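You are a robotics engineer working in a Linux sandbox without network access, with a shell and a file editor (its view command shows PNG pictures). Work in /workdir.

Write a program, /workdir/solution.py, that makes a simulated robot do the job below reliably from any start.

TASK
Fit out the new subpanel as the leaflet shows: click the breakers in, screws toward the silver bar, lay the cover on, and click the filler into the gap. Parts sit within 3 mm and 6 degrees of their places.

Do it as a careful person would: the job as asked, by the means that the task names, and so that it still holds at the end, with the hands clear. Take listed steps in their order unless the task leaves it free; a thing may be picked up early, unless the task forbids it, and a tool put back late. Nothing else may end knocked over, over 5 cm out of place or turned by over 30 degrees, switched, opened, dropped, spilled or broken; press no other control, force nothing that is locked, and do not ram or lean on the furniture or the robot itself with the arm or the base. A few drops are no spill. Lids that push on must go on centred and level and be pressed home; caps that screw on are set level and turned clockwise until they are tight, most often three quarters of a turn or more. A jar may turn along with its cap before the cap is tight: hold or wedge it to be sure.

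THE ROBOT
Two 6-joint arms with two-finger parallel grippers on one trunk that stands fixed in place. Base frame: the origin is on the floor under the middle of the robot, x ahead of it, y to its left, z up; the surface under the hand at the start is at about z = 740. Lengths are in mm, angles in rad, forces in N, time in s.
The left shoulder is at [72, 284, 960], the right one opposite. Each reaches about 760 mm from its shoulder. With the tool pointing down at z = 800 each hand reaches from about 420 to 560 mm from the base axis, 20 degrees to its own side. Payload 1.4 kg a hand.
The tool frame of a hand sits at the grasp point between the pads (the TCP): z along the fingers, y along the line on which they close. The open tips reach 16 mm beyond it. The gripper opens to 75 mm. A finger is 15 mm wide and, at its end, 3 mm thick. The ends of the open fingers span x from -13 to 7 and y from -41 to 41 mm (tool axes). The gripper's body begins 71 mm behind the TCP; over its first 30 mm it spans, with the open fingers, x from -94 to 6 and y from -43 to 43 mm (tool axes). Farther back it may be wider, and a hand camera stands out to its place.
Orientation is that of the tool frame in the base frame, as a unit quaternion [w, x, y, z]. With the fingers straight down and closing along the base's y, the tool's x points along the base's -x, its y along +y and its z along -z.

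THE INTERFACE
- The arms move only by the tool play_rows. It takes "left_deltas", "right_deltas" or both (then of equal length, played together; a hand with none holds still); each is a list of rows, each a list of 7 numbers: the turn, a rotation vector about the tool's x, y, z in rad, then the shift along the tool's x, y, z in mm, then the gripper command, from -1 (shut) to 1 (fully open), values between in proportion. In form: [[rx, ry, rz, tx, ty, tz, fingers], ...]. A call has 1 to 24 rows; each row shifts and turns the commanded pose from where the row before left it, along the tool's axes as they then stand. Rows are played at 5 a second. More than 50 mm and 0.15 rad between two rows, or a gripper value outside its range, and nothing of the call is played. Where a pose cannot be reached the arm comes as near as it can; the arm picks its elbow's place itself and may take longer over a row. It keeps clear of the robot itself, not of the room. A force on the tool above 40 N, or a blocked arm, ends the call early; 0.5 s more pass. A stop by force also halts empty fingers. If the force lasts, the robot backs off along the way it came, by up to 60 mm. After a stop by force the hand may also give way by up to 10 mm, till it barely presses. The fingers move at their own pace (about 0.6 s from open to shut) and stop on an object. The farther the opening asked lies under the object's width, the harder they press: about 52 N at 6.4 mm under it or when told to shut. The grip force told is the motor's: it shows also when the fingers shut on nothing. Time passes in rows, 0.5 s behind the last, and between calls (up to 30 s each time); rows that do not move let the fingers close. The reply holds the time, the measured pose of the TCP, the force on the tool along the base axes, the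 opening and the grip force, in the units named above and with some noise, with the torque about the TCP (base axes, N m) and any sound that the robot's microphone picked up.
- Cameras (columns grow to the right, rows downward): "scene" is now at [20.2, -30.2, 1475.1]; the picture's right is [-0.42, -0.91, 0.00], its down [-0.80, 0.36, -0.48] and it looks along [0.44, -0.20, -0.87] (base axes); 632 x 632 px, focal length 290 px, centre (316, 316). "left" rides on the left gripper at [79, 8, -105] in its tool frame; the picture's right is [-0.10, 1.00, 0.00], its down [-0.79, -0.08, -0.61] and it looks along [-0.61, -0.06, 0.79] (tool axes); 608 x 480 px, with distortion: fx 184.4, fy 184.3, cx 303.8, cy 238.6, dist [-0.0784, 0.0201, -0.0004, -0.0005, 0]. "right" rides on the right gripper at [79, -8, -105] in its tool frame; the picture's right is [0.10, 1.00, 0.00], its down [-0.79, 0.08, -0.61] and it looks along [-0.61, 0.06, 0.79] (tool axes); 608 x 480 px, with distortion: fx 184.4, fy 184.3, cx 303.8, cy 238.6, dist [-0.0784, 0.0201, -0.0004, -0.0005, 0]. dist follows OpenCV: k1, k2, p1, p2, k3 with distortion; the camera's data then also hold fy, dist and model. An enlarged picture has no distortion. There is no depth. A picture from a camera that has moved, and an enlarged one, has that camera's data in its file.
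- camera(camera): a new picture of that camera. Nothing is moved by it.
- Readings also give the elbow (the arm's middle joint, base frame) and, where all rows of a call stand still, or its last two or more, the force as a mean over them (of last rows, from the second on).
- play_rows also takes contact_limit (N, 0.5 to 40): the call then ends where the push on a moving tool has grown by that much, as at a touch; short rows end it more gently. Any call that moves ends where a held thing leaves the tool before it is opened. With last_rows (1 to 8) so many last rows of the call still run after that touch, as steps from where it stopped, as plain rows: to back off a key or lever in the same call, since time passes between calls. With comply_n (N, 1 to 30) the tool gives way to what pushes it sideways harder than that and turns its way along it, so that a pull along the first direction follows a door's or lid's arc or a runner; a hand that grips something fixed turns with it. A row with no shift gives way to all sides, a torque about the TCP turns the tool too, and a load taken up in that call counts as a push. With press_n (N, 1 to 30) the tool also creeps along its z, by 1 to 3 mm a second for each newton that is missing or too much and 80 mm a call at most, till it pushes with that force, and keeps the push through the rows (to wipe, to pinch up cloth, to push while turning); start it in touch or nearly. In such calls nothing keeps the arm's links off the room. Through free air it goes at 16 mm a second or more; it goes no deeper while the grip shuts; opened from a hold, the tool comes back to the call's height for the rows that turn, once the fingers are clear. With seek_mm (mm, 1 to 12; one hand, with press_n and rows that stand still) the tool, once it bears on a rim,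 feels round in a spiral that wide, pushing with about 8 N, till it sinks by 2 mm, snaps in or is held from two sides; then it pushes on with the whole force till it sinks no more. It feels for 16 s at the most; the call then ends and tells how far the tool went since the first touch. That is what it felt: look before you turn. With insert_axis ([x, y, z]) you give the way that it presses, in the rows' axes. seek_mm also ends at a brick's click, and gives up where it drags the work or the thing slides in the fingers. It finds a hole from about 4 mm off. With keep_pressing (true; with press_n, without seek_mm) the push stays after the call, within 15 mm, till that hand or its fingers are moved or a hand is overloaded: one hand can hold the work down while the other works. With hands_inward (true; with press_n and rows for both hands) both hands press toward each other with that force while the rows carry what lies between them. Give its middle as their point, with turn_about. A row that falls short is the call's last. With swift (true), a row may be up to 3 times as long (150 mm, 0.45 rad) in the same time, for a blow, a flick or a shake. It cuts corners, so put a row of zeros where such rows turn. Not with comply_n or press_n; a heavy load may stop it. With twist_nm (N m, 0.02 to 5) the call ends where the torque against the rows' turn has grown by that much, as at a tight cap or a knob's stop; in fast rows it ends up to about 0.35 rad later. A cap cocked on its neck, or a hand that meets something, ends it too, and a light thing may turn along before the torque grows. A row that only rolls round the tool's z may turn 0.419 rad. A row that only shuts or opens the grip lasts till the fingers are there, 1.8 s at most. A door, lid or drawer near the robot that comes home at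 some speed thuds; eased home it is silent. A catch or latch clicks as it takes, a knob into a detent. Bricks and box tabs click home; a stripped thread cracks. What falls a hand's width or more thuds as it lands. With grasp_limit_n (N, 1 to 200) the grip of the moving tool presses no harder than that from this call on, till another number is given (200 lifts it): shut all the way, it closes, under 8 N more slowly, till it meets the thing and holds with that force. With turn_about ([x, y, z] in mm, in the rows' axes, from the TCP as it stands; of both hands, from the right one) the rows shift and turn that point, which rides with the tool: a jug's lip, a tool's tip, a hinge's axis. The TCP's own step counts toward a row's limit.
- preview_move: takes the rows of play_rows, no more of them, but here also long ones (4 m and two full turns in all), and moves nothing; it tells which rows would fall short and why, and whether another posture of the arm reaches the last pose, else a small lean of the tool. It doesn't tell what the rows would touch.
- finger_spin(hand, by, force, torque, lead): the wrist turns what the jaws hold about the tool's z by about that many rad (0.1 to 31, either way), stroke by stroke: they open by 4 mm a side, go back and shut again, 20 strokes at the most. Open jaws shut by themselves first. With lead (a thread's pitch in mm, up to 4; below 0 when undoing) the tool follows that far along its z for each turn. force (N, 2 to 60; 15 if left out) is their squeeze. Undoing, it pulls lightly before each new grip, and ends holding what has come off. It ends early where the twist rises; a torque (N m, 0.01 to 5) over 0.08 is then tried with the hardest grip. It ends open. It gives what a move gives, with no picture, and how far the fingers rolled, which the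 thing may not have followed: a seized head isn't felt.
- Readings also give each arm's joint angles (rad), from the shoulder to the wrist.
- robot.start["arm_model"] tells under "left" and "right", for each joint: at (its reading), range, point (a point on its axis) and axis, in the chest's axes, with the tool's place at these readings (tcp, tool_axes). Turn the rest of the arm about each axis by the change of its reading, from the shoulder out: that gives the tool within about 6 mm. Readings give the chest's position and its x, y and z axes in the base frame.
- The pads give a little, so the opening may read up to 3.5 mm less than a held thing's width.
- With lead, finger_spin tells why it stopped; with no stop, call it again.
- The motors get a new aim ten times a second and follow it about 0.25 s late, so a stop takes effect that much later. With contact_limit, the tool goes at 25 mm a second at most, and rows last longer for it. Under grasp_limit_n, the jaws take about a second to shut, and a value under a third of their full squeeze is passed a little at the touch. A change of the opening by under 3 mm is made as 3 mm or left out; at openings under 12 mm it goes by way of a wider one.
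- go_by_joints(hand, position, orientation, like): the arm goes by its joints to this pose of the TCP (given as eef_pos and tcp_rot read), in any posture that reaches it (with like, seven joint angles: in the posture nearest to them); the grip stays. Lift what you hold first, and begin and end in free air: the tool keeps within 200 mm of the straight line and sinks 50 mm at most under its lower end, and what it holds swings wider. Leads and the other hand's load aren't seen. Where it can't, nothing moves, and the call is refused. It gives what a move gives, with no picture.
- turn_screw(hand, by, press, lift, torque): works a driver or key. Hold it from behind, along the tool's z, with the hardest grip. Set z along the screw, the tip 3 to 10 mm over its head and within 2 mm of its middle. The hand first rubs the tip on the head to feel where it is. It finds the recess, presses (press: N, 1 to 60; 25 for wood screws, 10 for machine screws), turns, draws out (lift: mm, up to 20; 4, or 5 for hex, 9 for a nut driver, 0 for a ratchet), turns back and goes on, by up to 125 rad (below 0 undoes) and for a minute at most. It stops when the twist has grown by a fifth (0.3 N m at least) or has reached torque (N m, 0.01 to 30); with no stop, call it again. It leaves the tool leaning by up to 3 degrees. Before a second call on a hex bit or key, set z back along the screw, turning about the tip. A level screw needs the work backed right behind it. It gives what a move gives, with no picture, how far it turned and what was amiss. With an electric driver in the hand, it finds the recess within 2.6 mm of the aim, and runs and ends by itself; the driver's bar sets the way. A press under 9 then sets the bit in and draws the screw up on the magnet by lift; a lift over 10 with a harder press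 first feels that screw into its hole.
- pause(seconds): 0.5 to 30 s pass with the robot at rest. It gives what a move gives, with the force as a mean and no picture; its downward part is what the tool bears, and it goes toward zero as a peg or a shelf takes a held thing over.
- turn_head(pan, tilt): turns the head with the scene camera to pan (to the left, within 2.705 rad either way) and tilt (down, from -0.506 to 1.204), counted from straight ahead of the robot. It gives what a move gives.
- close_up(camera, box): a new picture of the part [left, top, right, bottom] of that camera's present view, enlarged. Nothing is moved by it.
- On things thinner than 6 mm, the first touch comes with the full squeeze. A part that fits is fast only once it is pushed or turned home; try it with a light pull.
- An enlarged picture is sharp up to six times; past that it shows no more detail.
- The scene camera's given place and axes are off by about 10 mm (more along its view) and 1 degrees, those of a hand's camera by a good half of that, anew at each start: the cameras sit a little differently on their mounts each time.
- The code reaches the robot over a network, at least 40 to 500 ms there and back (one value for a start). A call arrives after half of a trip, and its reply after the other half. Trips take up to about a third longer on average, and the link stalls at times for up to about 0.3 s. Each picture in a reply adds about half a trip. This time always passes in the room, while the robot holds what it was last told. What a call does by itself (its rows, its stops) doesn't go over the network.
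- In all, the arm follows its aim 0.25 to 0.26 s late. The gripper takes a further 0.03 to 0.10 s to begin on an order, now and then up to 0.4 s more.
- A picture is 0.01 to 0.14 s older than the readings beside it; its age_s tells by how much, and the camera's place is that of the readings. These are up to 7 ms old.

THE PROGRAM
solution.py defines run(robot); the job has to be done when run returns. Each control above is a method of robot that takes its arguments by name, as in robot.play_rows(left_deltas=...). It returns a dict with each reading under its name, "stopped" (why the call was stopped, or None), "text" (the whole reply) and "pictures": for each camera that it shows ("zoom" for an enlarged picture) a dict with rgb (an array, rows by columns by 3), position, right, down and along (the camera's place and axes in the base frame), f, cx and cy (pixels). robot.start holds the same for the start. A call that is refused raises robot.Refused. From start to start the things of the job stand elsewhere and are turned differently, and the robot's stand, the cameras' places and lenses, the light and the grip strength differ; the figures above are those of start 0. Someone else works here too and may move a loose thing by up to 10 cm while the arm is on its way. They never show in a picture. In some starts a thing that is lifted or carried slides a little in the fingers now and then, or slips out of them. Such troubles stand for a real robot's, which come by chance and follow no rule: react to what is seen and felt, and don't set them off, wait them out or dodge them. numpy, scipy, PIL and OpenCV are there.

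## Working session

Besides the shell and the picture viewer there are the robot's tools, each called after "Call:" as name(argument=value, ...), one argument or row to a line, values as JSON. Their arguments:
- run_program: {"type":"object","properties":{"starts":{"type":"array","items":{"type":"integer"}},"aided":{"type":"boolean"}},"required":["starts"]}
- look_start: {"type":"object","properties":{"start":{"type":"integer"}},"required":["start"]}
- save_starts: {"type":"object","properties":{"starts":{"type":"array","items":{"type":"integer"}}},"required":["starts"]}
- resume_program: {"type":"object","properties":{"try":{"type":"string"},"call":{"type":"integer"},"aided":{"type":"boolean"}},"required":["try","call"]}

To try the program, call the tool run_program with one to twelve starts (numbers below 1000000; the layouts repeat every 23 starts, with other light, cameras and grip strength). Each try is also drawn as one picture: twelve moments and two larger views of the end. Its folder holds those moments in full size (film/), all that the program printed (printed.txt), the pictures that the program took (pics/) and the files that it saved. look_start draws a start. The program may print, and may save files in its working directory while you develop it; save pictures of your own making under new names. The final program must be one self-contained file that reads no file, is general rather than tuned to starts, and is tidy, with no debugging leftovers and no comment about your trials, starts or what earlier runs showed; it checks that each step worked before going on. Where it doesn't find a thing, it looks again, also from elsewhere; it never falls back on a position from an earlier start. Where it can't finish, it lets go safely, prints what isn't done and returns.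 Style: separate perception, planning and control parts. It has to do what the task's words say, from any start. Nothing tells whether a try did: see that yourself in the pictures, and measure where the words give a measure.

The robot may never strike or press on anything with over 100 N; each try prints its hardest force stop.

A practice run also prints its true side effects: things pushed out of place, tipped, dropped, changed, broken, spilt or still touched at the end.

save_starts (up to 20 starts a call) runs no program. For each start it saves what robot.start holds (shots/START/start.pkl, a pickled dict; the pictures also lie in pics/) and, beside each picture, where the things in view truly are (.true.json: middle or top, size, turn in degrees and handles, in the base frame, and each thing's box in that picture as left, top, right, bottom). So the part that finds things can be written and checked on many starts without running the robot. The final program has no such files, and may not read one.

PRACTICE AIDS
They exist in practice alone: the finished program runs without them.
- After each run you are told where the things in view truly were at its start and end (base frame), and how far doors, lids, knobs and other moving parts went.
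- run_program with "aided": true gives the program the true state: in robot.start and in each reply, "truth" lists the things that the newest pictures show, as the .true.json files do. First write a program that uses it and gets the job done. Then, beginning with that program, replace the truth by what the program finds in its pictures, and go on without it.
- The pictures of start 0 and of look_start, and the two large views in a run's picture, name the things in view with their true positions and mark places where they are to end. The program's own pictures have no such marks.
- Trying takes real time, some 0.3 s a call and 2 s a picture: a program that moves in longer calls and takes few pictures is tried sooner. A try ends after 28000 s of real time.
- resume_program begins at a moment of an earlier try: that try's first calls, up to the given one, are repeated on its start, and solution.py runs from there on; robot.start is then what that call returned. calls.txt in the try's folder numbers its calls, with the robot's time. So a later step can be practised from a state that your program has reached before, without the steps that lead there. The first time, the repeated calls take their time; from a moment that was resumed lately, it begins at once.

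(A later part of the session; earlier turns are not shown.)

Call:
run_program(
  starts=[7],
  aided=true,
)

```text
start 7: the program ran to its end; ended at 1 s after 7 calls; force stops 0; side effects: none; picture: runs/003_start7/film.png
truly, at the start (base frame, mm): new subpanel middle [543.0, -116.0, 774.0], turned 86.0 degrees; subpanel cover middle [681.0, 338.0, 750.0], turned 84.0 degrees; double breaker middle [466.0, 394.0, 765.0], turned -154.0 degrees; twenty amp breaker middle [341.0, 253.0, 752.0], turned 168.0 degrees; fifteen amp breaker middle [681.0, -438.0, 752.0], turned 18.0 degrees; ground fault breaker middle [471.0, 147.0, 752.0], turned 8.0 degrees; twenty amp breaker middle [341.0, -12.0, 752.0], turned 64.0 degrees; fifteen amp breaker middle [373.0, -556.0, 752.0], turned 24.0 degrees; fifteen amp breaker middle [439.0, -421.0, 752.0], turned 29.0 degrees; twenty amp breaker middle [303.0, -316.0, 752.0], turned 93.0 degrees; filler plate middle [543.0, -316.0, 750.0], turned 89.0 degrees
truly, at the end (base frame, mm): new subpanel middle [543.0, -116.0, 774.0], turned 86.0 degrees; subpanel cover middle [681.0, 338.0, 750.0], turned 84.0 degrees; double breaker middle [466.0, 394.0, 765.0], turned -154.0 degrees; twenty amp breaker middle [341.0, 253.0, 752.0], turned 168.0 degrees; fifteen amp breaker middle [681.0, -438.0, 752.0], turned 18.0 degrees; ground fault breaker middle [471.0, 147.0, 752.0], turned 8.0 degrees; twenty amp breaker middle [341.0, -12.0, 752.0], turned 64.0 degrees; fifteen amp breaker middle [373.0, -556.0, 752.0], turned 24.0 degrees; fifteen amp breaker middle [439.0, -421.0, 752.0], turned 29.0 degrees; twenty amp breaker middle [303.0, -316.0, 752.0], turned 93.0 degrees; filler plate middle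 [543.0, -316.0, 750.0], turned 89.0 degrees
/workdir/runs/003_start7 ['.link', 'solution.py', 'printed.txt', 'pics']
[{'name': 'new subpanel', 'centre': [543.0, -116.0, 774.0], 'size': [304.0, 200.0, 69.0], 'yaw': 86.0, 'tilt': 0, 'foot_top_z': [740.0, 809.0]}, {'name': 'subpanel cover', 'centre': [681.0, 338.0, 750.0], 'size': [314.0, 210.0, 21.0], 'yaw': 84.0, 'tilt': 0, 'foot_top_z': [740.0, 761.0]}, {'name': 'double breaker', 'centre': [466.0, 394.0, 765.0], 'size': [50.0, 76.0, 75.0], 'yaw': -154.0, 'tilt': 90, 'foot_top_z': [740.0, 790.0]}, {'name': 'twenty amp breaker', 'centre': [341.0, 253.0, 752.0], 'size': [25.0, 76.0, 75.0], 'yaw': 168.0, 'tilt': 90, 'foot_top_z': [740.0, 765.0]}, {'name': 'fifteen amp breaker', 'centre': [681.0, -438.0, 752.0], 'size': [25.0, 76.0, 75.0], 'yaw': 18.0, 'tilt': 90, 'foot_top_z': [740.0, 765.0]}, {'name': 'ground fault breaker', 'centre': [471.0, 147.0, 752.0], 'size': [25.0, 76.0, 75.0], 'yaw': 8.0, 'tilt': 90, 'foot_top_z': [740.0, 765.0]}, {'name': 'twenty amp breaker', 'centre': [341.0, -12.0, 752.0], 'size': [25.0, 76.0, 75.0], 'yaw': 64.0, 'tilt': 90, 'foot_top_z': [740.0, 765.0]}, {'name': 'fifteen amp breaker', 'centre': [373.0, -556.0, 752.0], 'size': [25.0, 76.0, 75.0], 'yaw': 24.0, 'tilt': 90, 'foot_top_z': [740.0, 765.0]}, {'name': 'fifteen amp breaker', 'centre': [439.0, -421.0, 752.0], 'size': [25.0, 76.0, 75.0], 'yaw': 29.0, 'tilt': 90, 'foot_top_z': [740.0, 765.0]}, {'name': 'twenty amp breaker', 'centre': [303.0, -316.0, 752.0], 'size': [25.0, 76.0, 75.0], 'yaw': 93.0, 'tilt': 90, 'foot_top_z': [740.0, 765.0]}, {'name': 'filler plate', 'centre': [543.0, -316.0, 750.0], 'size': [25.0, 50.0, 20.0], 'yaw': 89.0, 'tilt': 0, 'foot_top_z': [740.0, 760.0]}]
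3.95 times; it has an f, cx and cy of its own
{'position': array([  32.4,  -11.3, 1481.6]), 'right': array([-0.1426, -0.9898,  0.    ]), 'down': array([-0.8227,  0.1186, -0.5559]), 'along': array([ 0.5503, -0.0793, -0.8312]), 'f': 1176.7, 'cx': 300.2, 'cy': 734.7, 'age_s': 0.028, 'rgb': (632, 632, 3)}
dict_keys(['stopped', 'text', '3.95 times; it has an f, cx and cy of its own', 'truth', 'pictures'])
```

```bash
cd /workdir; ls -la runs/003_start7 runs/003_start7/pics runs/003_start7/film; cat runs/003_start7/calls.txt
```

```text
runs/003_start7:
total 704
drwxr-xr-x 4 agent agent   4096 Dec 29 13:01 .
drwxr-xr-x 4 agent agent   4096 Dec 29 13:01 ..
-rw-r--r-- 1 agent agent    119 Jan  1  1970 calls.txt
drwxr-xr-x 2 agent agent   4096 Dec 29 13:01 film
-rw-r--r-- 1 agent agent 691317 Jan  1  1970 film.png
drwxr-xr-x 2 agent agent   4096 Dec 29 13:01 pics
-rw-r--r-- 1 agent agent   2100 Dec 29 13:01 printed.txt
-rw-r--r-- 1 agent agent    859 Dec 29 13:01 solution.py

runs/003_start7/film:
total 2312
drwxr-xr-x 2 agent agent   4096 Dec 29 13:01 .
drwxr-xr-x 4 agent agent   4096 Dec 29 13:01 ..
-rw-r--r-- 1 agent agent 193557 Jan  1  1970 00_0s.png
-rw-r--r-- 1 agent agent 193557 Jan  1  1970 01_0s.png
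-rw-r--r-- 1 agent agent 193557 Jan  1  1970 02_0s.png
-rw-r--r-- 1 agent agent 193557 Jan  1  1970 03_0s.png
-rw-r--r-- 1 agent agent 193557 Jan  1  1970 04_0s.png
-rw-r--r-- 1 agent agent 193557 Jan  1  1970 05_0s.png
-rw-r--r-- 1 agent agent 193255 Jan  1  1970 06_1s.png
-rw-r--r-- 1 agent agent 193255 Jan  1  1970 07_1s.png
-rw-r--r-- 1 agent agent 193255 Jan  1  1970 08_1s.png
-rw-r--r-- 1 agent agent 193255 Jan  1  1970 09_1s.png
-rw-r--r-- 1 agent agent 193255 Jan  1  1970 10_1s.png
-rw-r--r-- 1 agent agent 193255 Jan  1  1970 11_1s.png

runs/003_start7/pics:
total 4524
drwxr-xr-x 2 agent agent   4096 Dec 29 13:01 .
drwxr-xr-x 4 agent agent   4096 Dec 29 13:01 ..
-rw-r--r-- 1 agent agent    276 Jan  1  1970 000_left.json
-rw-r--r-- 1 agent agent 426745 Jan  1  1970 000_left.png
-rw-r--r-- 1 agent agent    277 Jan  1  1970 000_right.json
-rw-r--r-- 1 agent agent 422621 Jan  1  1970 000_right.png
-rw-r--r-- 1 agent agent    196 Jan  1  1970 000_scene.json
-rw-r--r-- 1 agent agent 520158 Jan  1  1970 000_scene.png
-rw-r--r-- 1 agent agent    197 Jan  1  1970 001_zoom.json
-rw-r--r-- 1 agent agent 492915 Jan  1  1970 001_zoom.png
-rw-r--r-- 1 agent agent    198 Jan  1  1970 002_zoom.json
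-rw-r--r-- 1 agent agent 477136 Jan  1  1970 002_zoom.png
-rw-r--r-- 1 agent agent    197 Jan  1  1970 003_zoom.json
-rw-r--r-- 1 agent agent 448013 Jan  1  1970 003_zoom.png
-rw-r--r-- 1 agent agent    197 Jan  1  1970 004_zoom.json
-rw-r--r-- 1 agent agent 477909 Jan  1  1970 004_zoom.png
-rw-r--r-- 1 agent agent    197 Jan  1  1970 005_zoom.json
-rw-r--r-- 1 agent agent 433581 Jan  1  1970 005_zoom.png
-rw-r--r-- 1 agent agent    198 Jan  1  1970 006_zoom.json
-rw-r--r-- 1 agent agent 421074 Jan  1  1970 006_zoom.png
-rw-r--r-- 1 agent agent    197 Jan  1  1970 007_zoom.json
-rw-r--r-- 1 agent agent 442592 Jan  1  1970 007_zoom.png
1 0.1 s close_up
2 0.2 s close_up
3 0.3 s close_up
4 0.4 s close_up
5 0.5 s close_up
6 0.6 s close_up
7 0.7 s close_up
```

View /workdir/runs/003_start7/film.png

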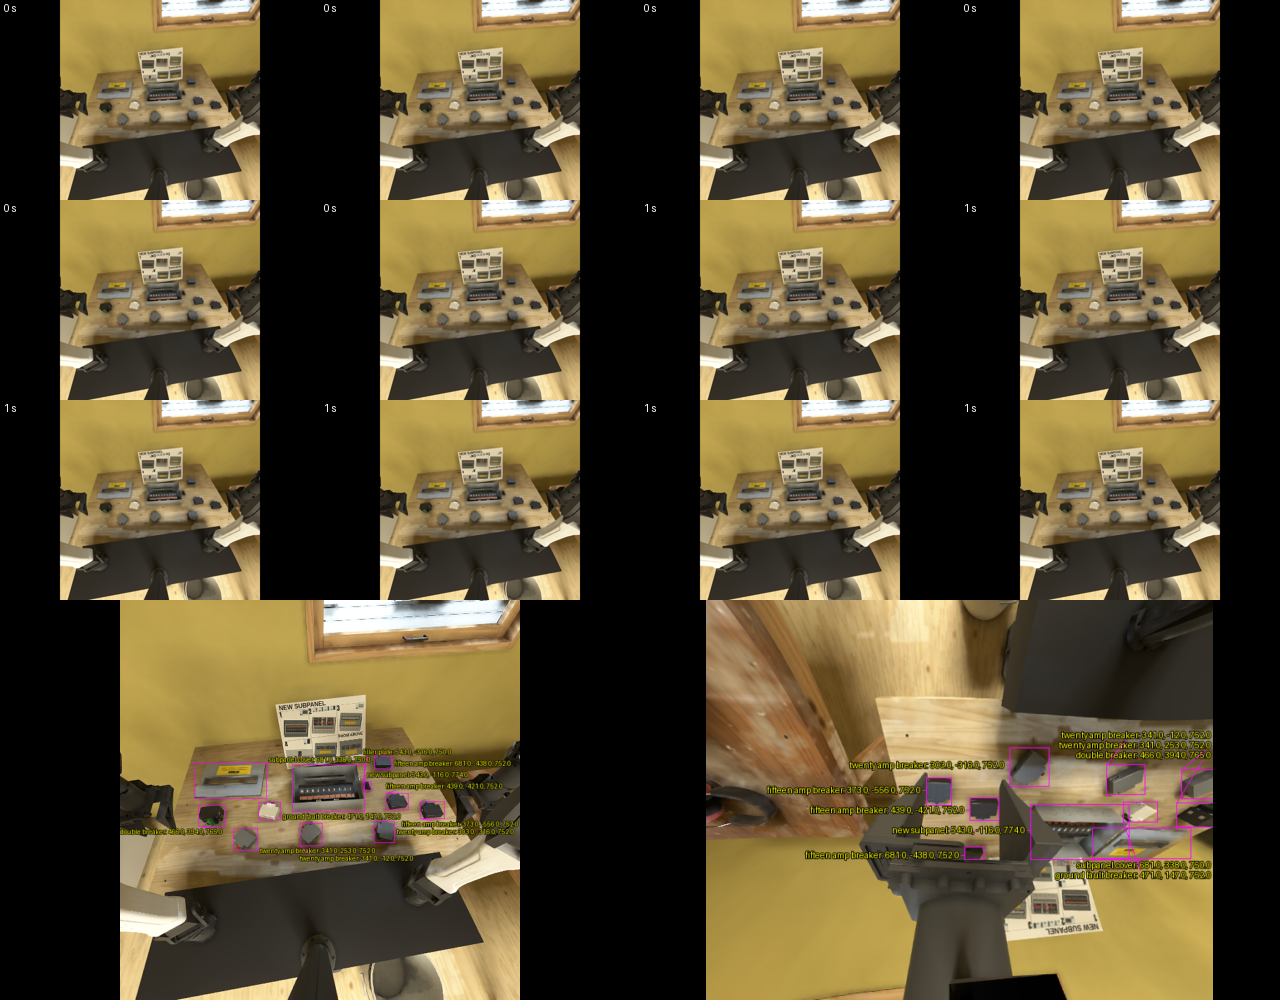

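```bash
cd /workdir; cat > mont.py <<'EOF'
import sys
from PIL import Image
def mont(files,out,cols=3,w=None):
    ims=[Image.open(f).convert('RGB') for f in files]
    if w: ims=[i.resize((w,int(i.height*w/i.width)),Image.LANCZOS) for i in ims]
    W=max(i.width for i in ims);H=max(i.height for i in ims)
    rows=(len(ims)+cols-1)//cols
    M=Image.new('RGB',(W*min(cols,len(ims)),H*rows))
    for k,i in enumerate(ims): M.paste(i,((k%cols)*W,(k//cols)*H))
    M.save(out)
if __name__=='__main__':
    mont(sys.argv[4:],sys.argv[1],int(sys.argv[2]),int(sys.argv[3]) or None)
EOF
python3 mont.py tmp/a.png 3 0 runs/003_start7/pics/00[1-3]_zoom.png; python3 mont.py tmp/b.png 2 0 runs/003_start7/pics/00[4-7]_zoom.png
```

```text
(no output)
```

View /workdir/tmp/a.png

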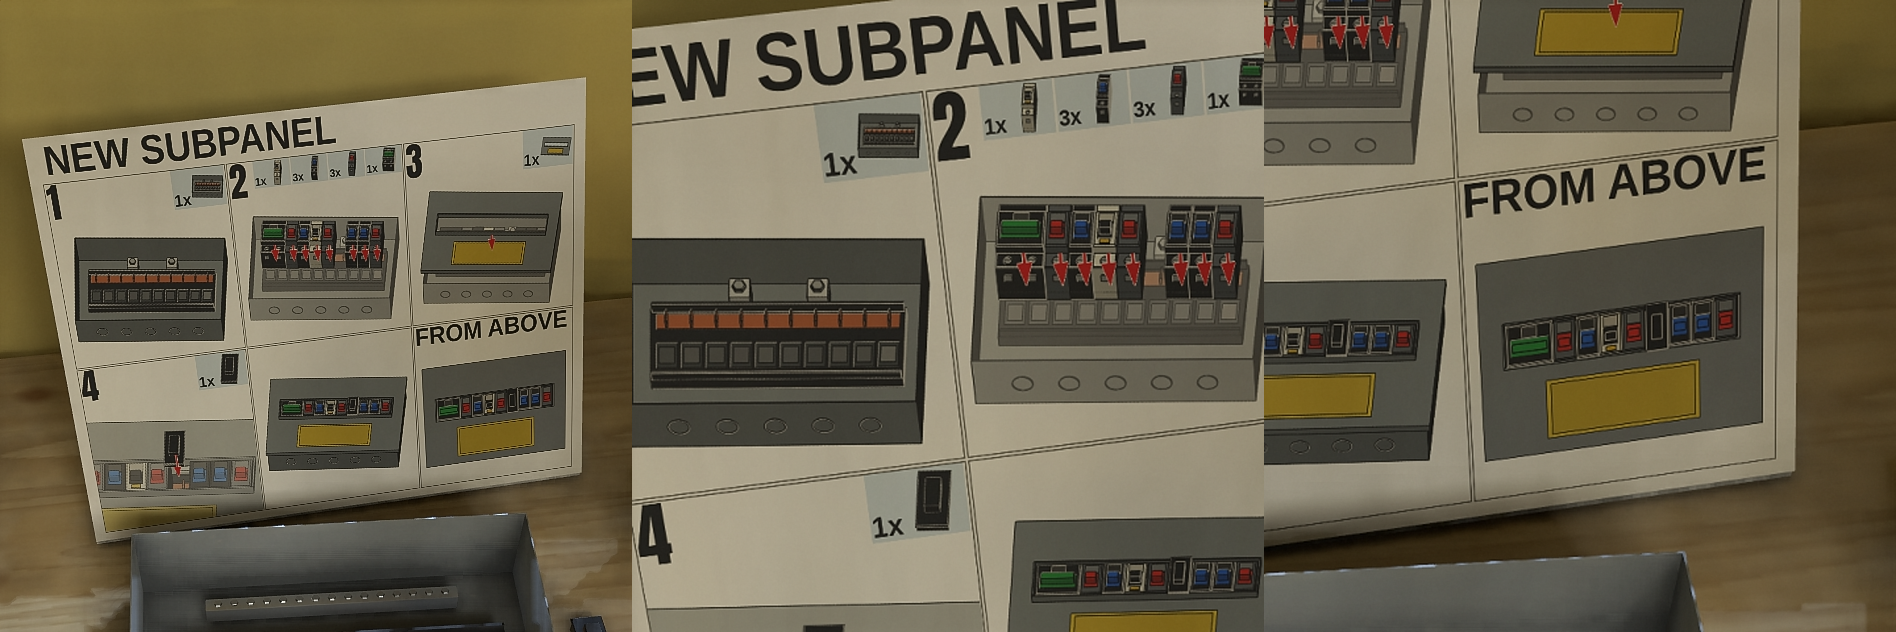

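View /workdir/tmp/b.png

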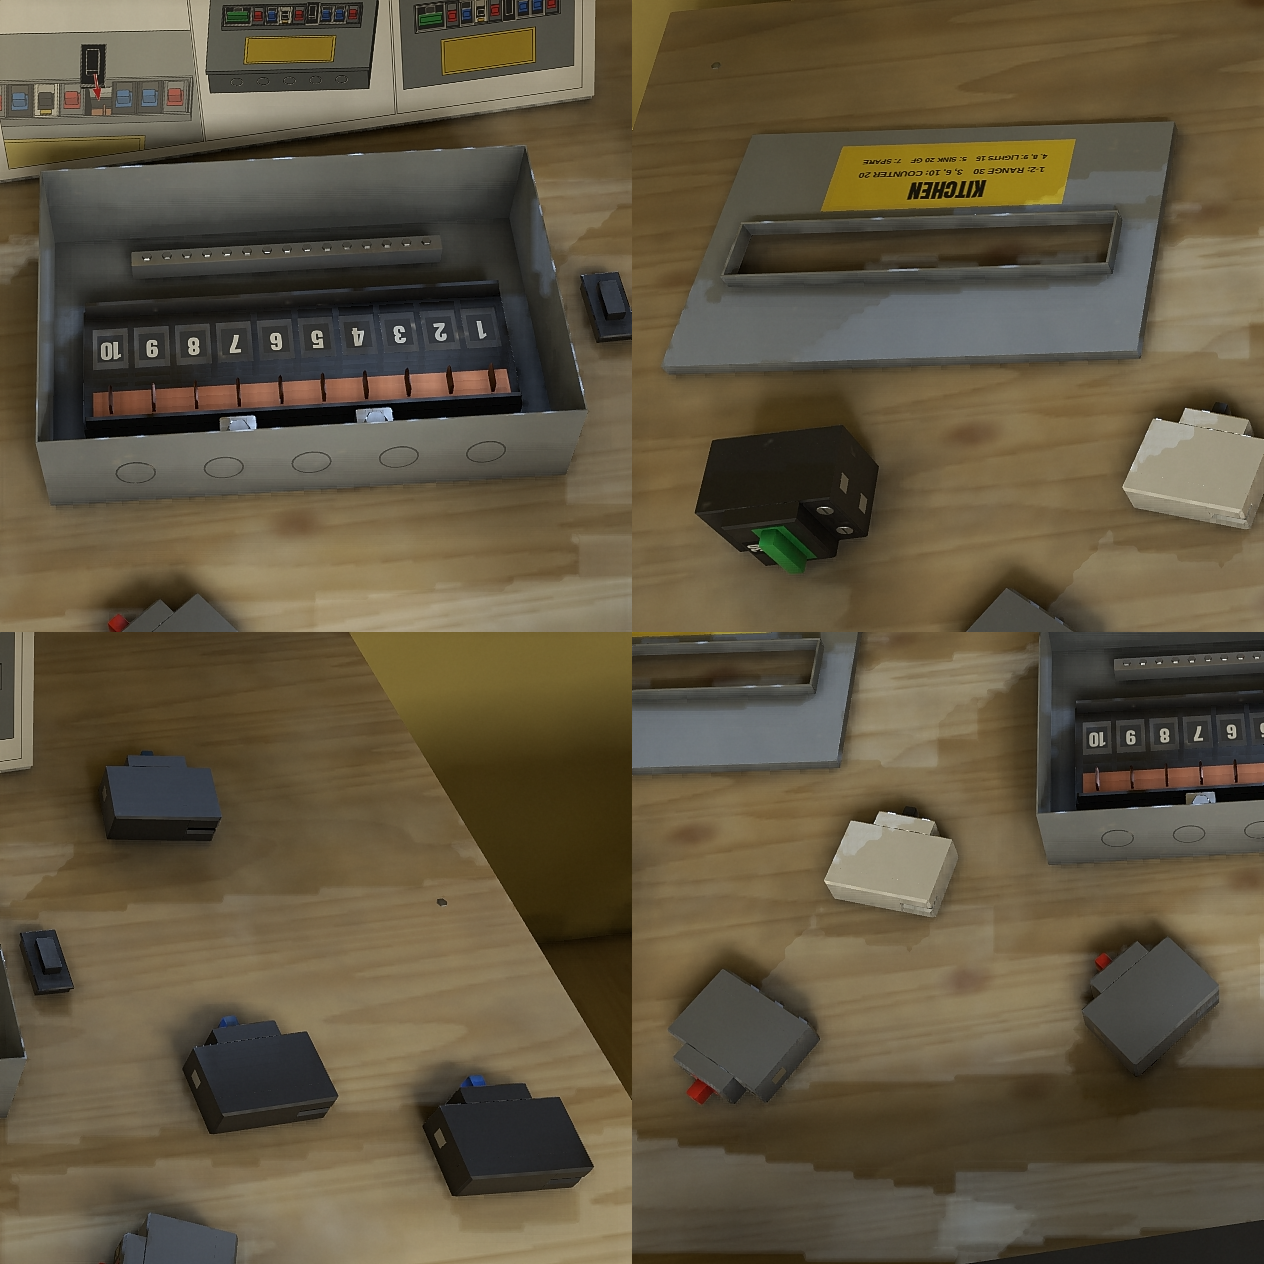

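```bash
cd /workdir; mkdir -p src; cat > src/a_geom.py <<'EOF'
import cv2
import numpy as np
from scipy import ndimage
from scipy.spatial.transform import Rotation

# ======================================================================================
# Geometry
# ======================================================================================

EX, EY, EZ = np.eye(3)


def unit(v):
    v = np.asarray(v, float)
    return v / np.maximum(np.linalg.norm(v, axis=-1, keepdims=True), 1e-12)


def rot(vector):
    return Rotation.from_rotvec(vector).as_matrix()


def rotvec(matrix):
    return Rotation.from_matrix(matrix).as_rotvec()


def rot_x(degrees):
    return rot(np.radians(degrees) * EX)


def rot_y(degrees):
    return rot(np.radians(degrees) * EY)


def rot_z(degrees):
    return rot(np.radians(degrees) * EZ)


def pose(R=None, p=None):
    T = np.eye(4)
    if R is not None:
        T[:3, :3] = R
    if p is not None:
        T[:3, 3] = p
    return T


def inv(T):
    return pose(T[:3, :3].T, -T[:3, :3].T @ T[:3, 3])


def apply(T, points):
    return np.asarray(points, float) @ T[:3, :3].T + T[:3, 3]


def shifted(T, step):
    return pose(T[:3, :3], T[:3, 3] + step)


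def raised(T, height):
    return shifted(T, height * EZ)


def gap(A, B):
    """Distance (mm) and angle (degrees) between two poses."""
    return (np.linalg.norm(A[:3, 3] - B[:3, 3]),
            np.degrees(np.linalg.norm(rotvec(A[:3, :3].T @ B[:3, :3]))))


def blend(A, B, t):
    turn = rotvec(A[:3, :3].T @ B[:3, :3])
    return pose(A[:3, :3] @ rot(turn * t), A[:3, 3] + t * (B[:3, 3] - A[:3, 3]))


def wrap(angle):
    return (angle + np.pi) % (2 * np.pi) - np.pi
EOF
cat > src/b_kin.py <<'EOF'
# ======================================================================================
# Kinematics
# ======================================================================================

def signed_angle(a, b, axis):
    return np.arctan2(np.sum(np.cross(a, b) * axis, -1), np.sum(a * b, -1))


class Kinematics:
    """One arm: a base yaw, three parallel pitch joints, a wrist yaw and a roll."""

    JOINTS = [0, 1, 3, 4, 5, 6]

    def __init__(self, model, chest):
        pick = lambda key: np.array(model[key], float)[self.JOINTS]
        self.q0, self.limits = pick("at"), pick("range")
        self.points = pick("point") + chest
        self.axes = unit(pick("axis"))
        u, _, vt = np.linalg.svd(np.array(model["tool_axes"], float).T)
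        self.tool0 = pose(u @ vt, np.array(model["tcp"]) + chest)
        base, shoulder, elbow, wrist, yaw, roll = self.points
        self.base = base
        normal = self.axes[1]
        radial = np.cross(normal, EZ)
        centre = roll + self.axes[5] * ((yaw - roll) @ self.axes[5])
        self.centre_in_tool = apply(inv(self.tool0), centre)
        flat = lambda v: np.array([v @ radial, v[2]])
        slope = lambda v: np.arctan2(-v[1], v[0])
        self.shoulder = np.array([(shoulder - base) @ radial, shoulder[2]])
        links = [flat(elbow - shoulder), flat(wrist - elbow), flat(centre - wrist)]
        self.lengths = [np.linalg.norm(v) for v in links]
        self.reference = np.zeros(6)
        self.signs = np.ones(6)
        stem = unit(centre - wrist)
        self.signs[0] = self.axes[0][2]
        self.signs[4] = np.sign(self.axes[4] @ np.cross(stem, normal))
        self.signs[5] = np.sign(self.axes[5] @ self.tool0[:3, 2])
        self.reference = self.inverse(self.tool0[None], raw=True)[0][0]
        self.azimuth0 = self.reference[0]

    def frames(self, q):
        """Motion of each link away from the model's own posture."""
        T, out = np.eye(4), []
        for point, axis, change in zip(self.points, self.axes, np.asarray(q) - self.q0):
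            R = rot(axis * change)
            T = T @ pose(R, point - R @ point)
            out.append(T)
        return out

    def forward(self, q):
        return self.frames(q)[-1] @ self.tool0

    def jacobian(self, q):
        """Shift of the tool (3 rows) and its turn (3 rows) for each joint."""
        frames = self.frames(q)
        tcp = (frames[-1] @ self.tool0)[:3, 3]
        J = np.zeros((6, 6))
        for k, T in enumerate(frames):
            axis = T[:3, :3] @ self.axes[k]
            J[:3, k] = np.cross(axis, tcp - apply(T, self.points[k]))
            J[3:, k] = axis
        return J

    def inverse(self, poses, raw=False):
        """Elbow-up joint angles, spare reach (mm) and skeleton for a stack of poses."""
        R, p = poses[:, :3, :3], poses[:, :3, 3]
        centre = p + R @ self.centre_in_tool
        away = centre - self.base
        azimuth = np.arctan2(away[:, 1], away[:, 0])
        radial = np.stack([np.cos(azimuth), np.sin(azimuth), 0 * azimuth], -1)
        normal = np.cross(EZ, radial)
        along = R[:, :, 2]
        sideways = np.sum(along * normal, -1)
        stem = unit(along - sideways[:, None] * normal)
        wrist = centre - self.lengths[2] * stem
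        r = np.sum((wrist - self.base) * radial, -1) - self.shoulder[0]
        h = wrist[:, 2] - self.shoulder[1]
        a, b = self.lengths[:2]
        span = np.hypot(r, h)
        d = np.clip(span, abs(a - b) + 1, a + b - 1e-6)
        upper = np.arctan2(-h, r) - np.arccos((a * a + d * d - b * b) / (2 * a * d))
        bend = np.pi - np.arccos((a * a + b * b - d * d) / (2 * a * b))
        pitch = np.arctan2(-stem[:, 2], np.sum(stem * radial, -1))
        hinge = np.cross(stem, normal)
        angles = np.stack([azimuth, upper, bend, wrap(pitch - upper - bend),
                           np.arcsin(np.clip(sideways, -1, 1)),
                           signed_angle(-hinge, R[:, :, 0], along)], -1)
        if raw:
            return angles, None
        change = angles - self.reference
        q = self.q0 + self.signs * change
        q[:, 5] = wrap(q[:, 5])
        shoulder = self.base + radial * self.shoulder[0]
        shoulder[:, 2] = self.shoulder[1]
        elbow = shoulder + a * (radial * np.cos(upper)[:, None] - EZ * np.sin(upper)[:, None])
        return q, a + b - span, np.stack([shoulder, elbow, wrist, centre], 1)

    def spare_turn(self, q):
        """Least distance (rad) of any joint from its stop."""
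        return np.minimum(q - self.limits[:, 0], self.limits[:, 1] - q).min(-1)
EOF
cat > tmp/t1.py <<'EOF'
import pickle
exec(open('src/a_geom.py').read()); exec(open('src/b_kin.py').read())
np.set_printoptions(precision=3,suppress=True,linewidth=200)
rng=np.random.default_rng(0)
for s in [0,3,7]:
  d=pickle.load(open(f'shots/{s}/start.pkl','rb'))
  for h in ['left','right']:
    K=Kinematics(d['arm_model'][h],np.array(d['chest position']))
    print(K.lengths,K.centre_in_tool,K.shoulder,K.base,K.signs,K.reference,K.q0)
    Q=rng.uniform(K.limits[:,0]+.1,K.limits[:,1]-.1,(200,6)); Q[:,0]=rng.uniform(-1,1,200);Q[:,1]=rng.uniform(0,1.2,200);Q[:,2]=rng.uniform(.5,1.5,200)
    T=np.array([K.forward(q) for q in Q])
    q,sp,sk=K.inverse(T)
    print(np.percentile(np.abs(q-Q),90,axis=0))
EOF
python3 tmp/t1.py
cat > solution.py <<'EOF'
import numpy as np, cv2
def run(robot):
    p=robot.start['pictures']['scene']
    im=p['rgb'].astype(float)
    robot.close_up(camera='scene', box=[220,110,420,310])
EOF
```

```text
[np.float64(263.9909381210499), np.float64(252.2763944905185), np.float64(74.02520488601765)] [ -44.008   -0.002 -166.307] [ 20.006 960.1  ] [ 60.1 300.1 919.2] [-1.  1.  1.  1.  1. -1.] [-0.949 -0.903  0.752  1.719 -0.003 -0.947] [0.949 0.668 0.992 1.479 1.568 0.947]
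[0.    0.    0.001 0.    0.    0.   ]
[np.float64(263.9562651763909), np.float64(252.24022263617152), np.float64(73.9820136162362)] [ -43.994   -0.028 -166.356] [ 19.994 960.1  ] [  60.1 -299.9  919.2] [ 1.  1.  1.  1. -1.  1.] [-1.086 -1.199  1.202  1.563 -0.003 -1.084] [-1.086  0.372  1.442  1.323  1.574 -1.084]
[0.    0.    0.    0.001 0.    0.   ]
[np.float64(263.9806999958436), np.float64(252.25942872851576), np.float64(73.97329965387677)] [ -44.032    0.024 -166.326] [ 19.962 960.1  ] [ 60.1 300.  919.2] [-1.  1.  1.  1.  1. -1.] [ 0.386 -1.476  1.562  1.48   0.01   0.383] [-0.386  0.095  1.803  1.24   1.581 -0.383]
[0. 0. 0. 0. 0. 0.]
[np.float64(264.04439007694697), np.float64(252.24131056723846), np.float64(73.95576511741972)] [ -43.991    0.051 -166.314] [ 19.99 960.1 ] [  60.1 -300.   919.2] [ 1.  1.  1.  1. -1.  1.] [ 0.222 -1.419  1.358  1.63   0.003  0.22 ] [0.222 0.152 1.598 1.391 1.568 0.22 ]
[0.    0.    0.001 0.001 0.    0.   ]
[np.float64(264.0275894340985), np.float64(252.22016176342362), np.float64(73.99628596454185)] [ -43.985   -0.019 -166.313] [ 20.019 960.   ] [ 60.  300.2 919.1] [-1.  1.  1.  1.  1. -1.] [ 0.336 -1.467  1.401  1.634  0.007  0.333] [-0.336  0.104  1.641  1.394  1.578 -0.333]
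[0.    0.    0.001 0.    0.    0.   ]
[np.float64(264.0268524158656), np.float64(252.2496182813538), np.float64(73.96462632165462)] [ -43.975    0.041 -166.286] [ 19.965 960.   ] [  60.  -299.8  919.1] [ 1.  1.  1.  1. -1.  1.] [-0.835 -1.514  1.585  1.496 -0.008 -0.833] [-0.835  0.057  1.825  1.256  1.579 -0.833]
[0.    0.001 0.001 0.001 0.    0.   ]
```

Call:
run_program(
  starts=[0,3,4,5,8,11],
)

```text
start 0: the program ran to its end; ended at 0 s after 1 calls; force stops 0; side effects: none; picture: runs/004_start0/film.png
truly, at the start (base frame, mm): new subpanel middle [429.0, -278.0, 774.0], turned -6.0 degrees; subpanel cover middle [726.0, 78.0, 750.0], turned -5.0 degrees; double breaker middle [486.0, 134.0, 765.0], turned -97.0 degrees; twenty amp breaker middle [328.0, 104.0, 752.0], turned -103.0 degrees; fifteen amp breaker middle [582.0, -536.0, 752.0], turned 64.0 degrees; ground fault breaker middle [473.0, -8.0, 752.0], turned -87.0 degrees; twenty amp breaker middle [332.0, -65.0, 752.0], turned -158.0 degrees; fifteen amp breaker middle [617.0, -704.0, 752.0], turned -145.0 degrees; fifteen amp breaker middle [427.0, -566.0, 752.0], turned 78.0 degrees; twenty amp breaker middle [281.0, -635.0, 752.0], turned -108.0 degrees; filler plate middle [483.0, -796.0, 750.0], turned -177.0 degrees
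truly, at the end (base frame, mm): new subpanel middle [429.0, -278.0, 774.0], turned -6.0 degrees; subpanel cover middle [726.0, 78.0, 750.0], turned -5.0 degrees; double breaker middle [486.0, 134.0, 765.0], turned -97.0 degrees; twenty amp breaker middle [328.0, 104.0, 752.0], turned -103.0 degrees; fifteen amp breaker middle [582.0, -536.0, 752.0], turned 64.0 degrees; ground fault breaker middle [473.0, -8.0, 752.0], turned -87.0 degrees; twenty amp breaker middle [332.0, -65.0, 752.0], turned -158.0 degrees; fifteen amp breaker middle [617.0, -704.0, 752.0], turned -145.0 degrees; fifteen amp breaker middle [427.0, -566.0, 752.0], turned 78.0 degrees; twenty amp breaker middle [281.0, -635.0, 752.0], turned -108.0 degrees; filler plate middle [483.0, -796.0, 750.0], turned -177.0 degrees

start 3: the program ran to its end; ended at 0 s after 1 calls; force stops 0; side effects: none; picture: runs/004_start3/film.png
truly, at the start (base frame, mm): new subpanel middle [591.0, -60.0, 774.0], turned -94.0 degrees; subpanel cover middle [789.0, 340.0, 750.0], turned 135.0 degrees; double breaker middle [403.0, 407.0, 765.0], turned -145.0 degrees; twenty amp breaker middle [534.0, 179.0, 752.0], turned -164.0 degrees; fifteen amp breaker middle [479.0, -284.0, 752.0], turned -146.0 degrees; ground fault breaker middle [316.0, 184.0, 752.0], turned 0.0 degrees; twenty amp breaker middle [470.0, 300.0, 752.0], turned -44.0 degrees; fifteen amp breaker middle [389.0, -416.0, 752.0], turned 133.0 degrees; fifteen amp breaker middle [535.0, -531.0, 752.0], turned 35.0 degrees; twenty amp breaker middle [611.0, -347.0, 752.0], turned 118.0 degrees; filler plate middle [433.0, -569.0, 750.0], turned -52.0 degrees
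truly, at the end (base frame, mm): new subpanel middle [591.0, -60.0, 774.0], turned -94.0 degrees; subpanel cover middle [789.0, 340.0, 750.0], turned 135.0 degrees; double breaker middle [403.0, 407.0, 765.0], turned -145.0 degrees; twenty amp breaker middle [534.0, 179.0, 752.0], turned -164.0 degrees; fifteen amp breaker middle [479.0, -284.0, 752.0], turned -146.0 degrees; ground fault breaker middle [316.0, 184.0, 752.0], turned 0.0 degrees; twenty amp breaker middle [470.0, 300.0, 752.0], turned -44.0 degrees; fifteen amp breaker middle [389.0, -416.0, 752.0], turned 133.0 degrees; fifteen amp breaker middle [535.0, -531.0, 752.0], turned 35.0 degrees; twenty amp breaker middle [611.0, -347.0, 752.0], turned 118.0 degrees; filler plate middle [433.0, -569.0, 750.0], turned -52.0 degrees

start 4: the program ran to its end; ended at 1 s after 1 calls; force stops 0; side effects: none; picture: runs/004_start4/film.png
truly, at the start (base frame, mm): new subpanel middle [553.0, -74.0, 774.0], turned -93.0 degrees; subpanel cover middle [735.0, 283.0, 750.0], turned -174.0 degrees; double breaker middle [397.0, 377.0, 765.0], turned -70.0 degrees; twenty amp breaker middle [334.0, 98.0, 752.0], turned 165.0 degrees; fifteen amp breaker middle [342.0, -543.0, 752.0], turned -13.0 degrees; ground fault breaker middle [426.0, 248.0, 778.0], turned -103.0 degrees; twenty amp breaker middle [348.0, -6.0, 752.0], turned 159.0 degrees; fifteen amp breaker middle [587.0, -591.0, 752.0], turned -82.0 degrees; fifteen amp breaker middle [382.0, -368.0, 752.0], turned 34.0 degrees; twenty amp breaker middle [292.0, -137.0, 752.0], turned -115.0 degrees; filler plate middle [626.0, -475.0, 750.0], turned 73.0 degrees
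truly, at the end (base frame, mm): new subpanel middle [553.0, -74.0, 774.0], turned -93.0 degrees; subpanel cover middle [735.0, 283.0, 750.0], turned -174.0 degrees; double breaker middle [397.0, 377.0, 765.0], turned -70.0 degrees; twenty amp breaker middle [334.0, 98.0, 752.0], turned 165.0 degrees; fifteen amp breaker middle [342.0, -543.0, 752.0], turned -13.0 degrees; ground fault breaker middle [426.0, 248.0, 778.0], turned -103.0 degrees; twenty amp breaker middle [348.0, -6.0, 752.0], turned 159.0 degrees; fifteen amp breaker middle [587.0, -591.0, 752.0], turned -82.0 degrees; fifteen amp breaker middle [382.0, -368.0, 752.0], turned 34.0 degrees; twenty amp breaker middle [292.0, -137.0, 752.0], turned -115.0 degrees; filler plate middle [626.0, -475.0, 750.0], turned 73.0 degrees

start 5: the program ran to its end; ended at 0 s after 1 calls; force stops 0; side effects: none; picture: runs/004_start5/film.png
truly, at the start (base frame, mm): new subpanel middle [455.0, -227.0, 774.0], turned -10.0 degrees; subpanel cover middle [776.0, 146.0, 750.0], turned -95.0 degrees; double breaker middle [496.0, 255.0, 765.0], turned 34.0 degrees; twenty amp breaker middle [514.0, -3.0, 752.0], turned -106.0 degrees; fifteen amp breaker middle [540.0, -665.0, 752.0], turned -44.0 degrees; ground fault breaker middle [521.0, 178.0, 752.0], turned -147.0 degrees; twenty amp breaker middle [379.0, 60.0, 752.0], turned 11.0 degrees; fifteen amp breaker middle [493.0, -554.0, 752.0], turned 151.0 degrees; fifteen amp breaker middle [394.0, -695.0, 752.0], turned -113.0 degrees; twenty amp breaker middle [488.0, -446.0, 752.0], turned 110.0 degrees; filler plate middle [723.0, -606.0, 750.0], turned -125.0 degrees
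truly, at the end (base frame, mm): new subpanel middle [455.0, -227.0, 774.0], turned -10.0 degrees; subpanel cover middle [776.0, 146.0, 750.0], turned -95.0 degrees; double breaker middle [496.0, 255.0, 765.0], turned 34.0 degrees; twenty amp breaker middle [514.0, -3.0, 752.0], turned -106.0 degrees; fifteen amp breaker middle [540.0, -665.0, 752.0], turned -44.0 degrees; ground fault breaker middle [521.0, 178.0, 752.0], turned -147.0 degrees; twenty amp breaker middle [379.0, 60.0, 752.0], turned 11.0 degrees; fifteen amp breaker middle [493.0, -554.0, 752.0], turned 151.0 degrees; fifteen amp breaker middle [394.0, -695.0, 752.0], turned -113.0 degrees; twenty amp breaker middle [488.0, -446.0, 752.0], turned 110.0 degrees; filler plate middle [723.0, -606.0, 750.0], turned -125.0 degrees

start 8: the program ran to its end; ended at 0 s after 1 calls; force stops 0; side effects: none; picture: runs/004_start8/film.png
truly, at the start (base frame, mm): new subpanel middle [370.0, -201.0, 774.0], turned 5.0 degrees; subpanel cover middle [737.0, 116.0, 750.0], turned 117.0 degrees; double breaker middle [504.0, 211.0, 765.0], turned 52.0 degrees; twenty amp breaker middle [461.0, -16.0, 752.0], turned -45.0 degrees; fifteen amp breaker middle [482.0, -383.0, 752.0], turned 178.0 degrees; ground fault breaker middle [470.0, 60.0, 752.0], turned -21.0 degrees; twenty amp breaker middle [602.0, -258.0, 752.0], turned -110.0 degrees; fifteen amp breaker middle [449.0, -513.0, 752.0], turned -41.0 degrees; fifteen amp breaker middle [297.0, -602.0, 752.0], turned 172.0 degrees; twenty amp breaker middle [367.0, -375.0, 752.0], turned 125.0 degrees; filler plate middle [553.0, -729.0, 750.0], turned -21.0 degrees
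truly, at the end (base frame, mm): new subpanel middle [370.0, -201.0, 774.0], turned 5.0 degrees; subpanel cover middle [737.0, 116.0, 750.0], turned 117.0 degrees; double breaker middle [504.0, 211.0, 765.0], turned 52.0 degrees; twenty amp breaker middle [461.0, -16.0, 752.0], turned -45.0 degrees; fifteen amp breaker middle [482.0, -383.0, 752.0], turned 178.0 degrees; ground fault breaker middle [470.0, 60.0, 752.0], turned -21.0 degrees; twenty amp breaker middle [602.0, -258.0, 752.0], turned -110.0 degrees; fifteen amp breaker middle [449.0, -513.0, 752.0], turned -41.0 degrees; fifteen amp breaker middle [297.0, -602.0, 752.0], turned 172.0 degrees; twenty amp breaker middle [367.0, -375.0, 752.0], turned 125.0 degrees; filler plate middle [553.0, -729.0, 750.0], turned -21.0 degrees

start 11: the program ran to its end; ended at 0 s after 1 calls; force stops 0; side effects: none; picture: runs/004_start11/film.png
truly, at the start (base frame, mm): new subpanel middle [492.0, -245.0, 774.0], turned 170.0 degrees; subpanel cover middle [743.0, 167.0, 750.0], turned 23.0 degrees; double breaker middle [407.0, 291.0, 765.0], turned 123.0 degrees; twenty amp breaker middle [427.0, -65.0, 752.0], turned -137.0 degrees; fifteen amp breaker middle [668.0, -593.0, 752.0], turned 111.0 degrees; ground fault breaker middle [412.0, 56.0, 752.0], turned -80.0 degrees; twenty amp breaker middle [292.0, 46.0, 752.0], turned -135.0 degrees; fifteen amp breaker middle [348.0, -469.0, 752.0], turned 131.0 degrees; fifteen amp breaker middle [457.0, -522.0, 752.0], turned 111.0 degrees; twenty amp breaker middle [581.0, -451.0, 752.0], turned -9.0 degrees; filler plate middle [554.0, -683.0, 750.0], turned -59.0 degrees
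truly, at the end (base frame, mm): new subpanel middle [492.0, -245.0, 774.0], turned 170.0 degrees; subpanel cover middle [743.0, 167.0, 750.0], turned 23.0 degrees; double breaker middle [407.0, 291.0, 765.0], turned 123.0 degrees; twenty amp breaker middle [427.0, -65.0, 752.0], turned -137.0 degrees; fifteen amp breaker middle [668.0, -593.0, 752.0], turned 111.0 degrees; ground fault breaker middle [412.0, 56.0, 752.0], turned -80.0 degrees; twenty amp breaker middle [292.0, 46.0, 752.0], turned -135.0 degrees; fifteen amp breaker middle [348.0, -469.0, 752.0], turned 131.0 degrees; fifteen amp breaker middle [457.0, -522.0, 752.0], turned 111.0 degrees; twenty amp breaker middle [581.0, -451.0, 752.0], turned -9.0 degrees; filler plate middle [554.0, -683.0, 750.0], turned -59.0 degrees
```

```bash
cd /workdir; python3 mont.py tmp/a.png 3 0 runs/004_start{0,3,4,5,8,11}/pics/001_zoom.png
```

```text
(no output)
```

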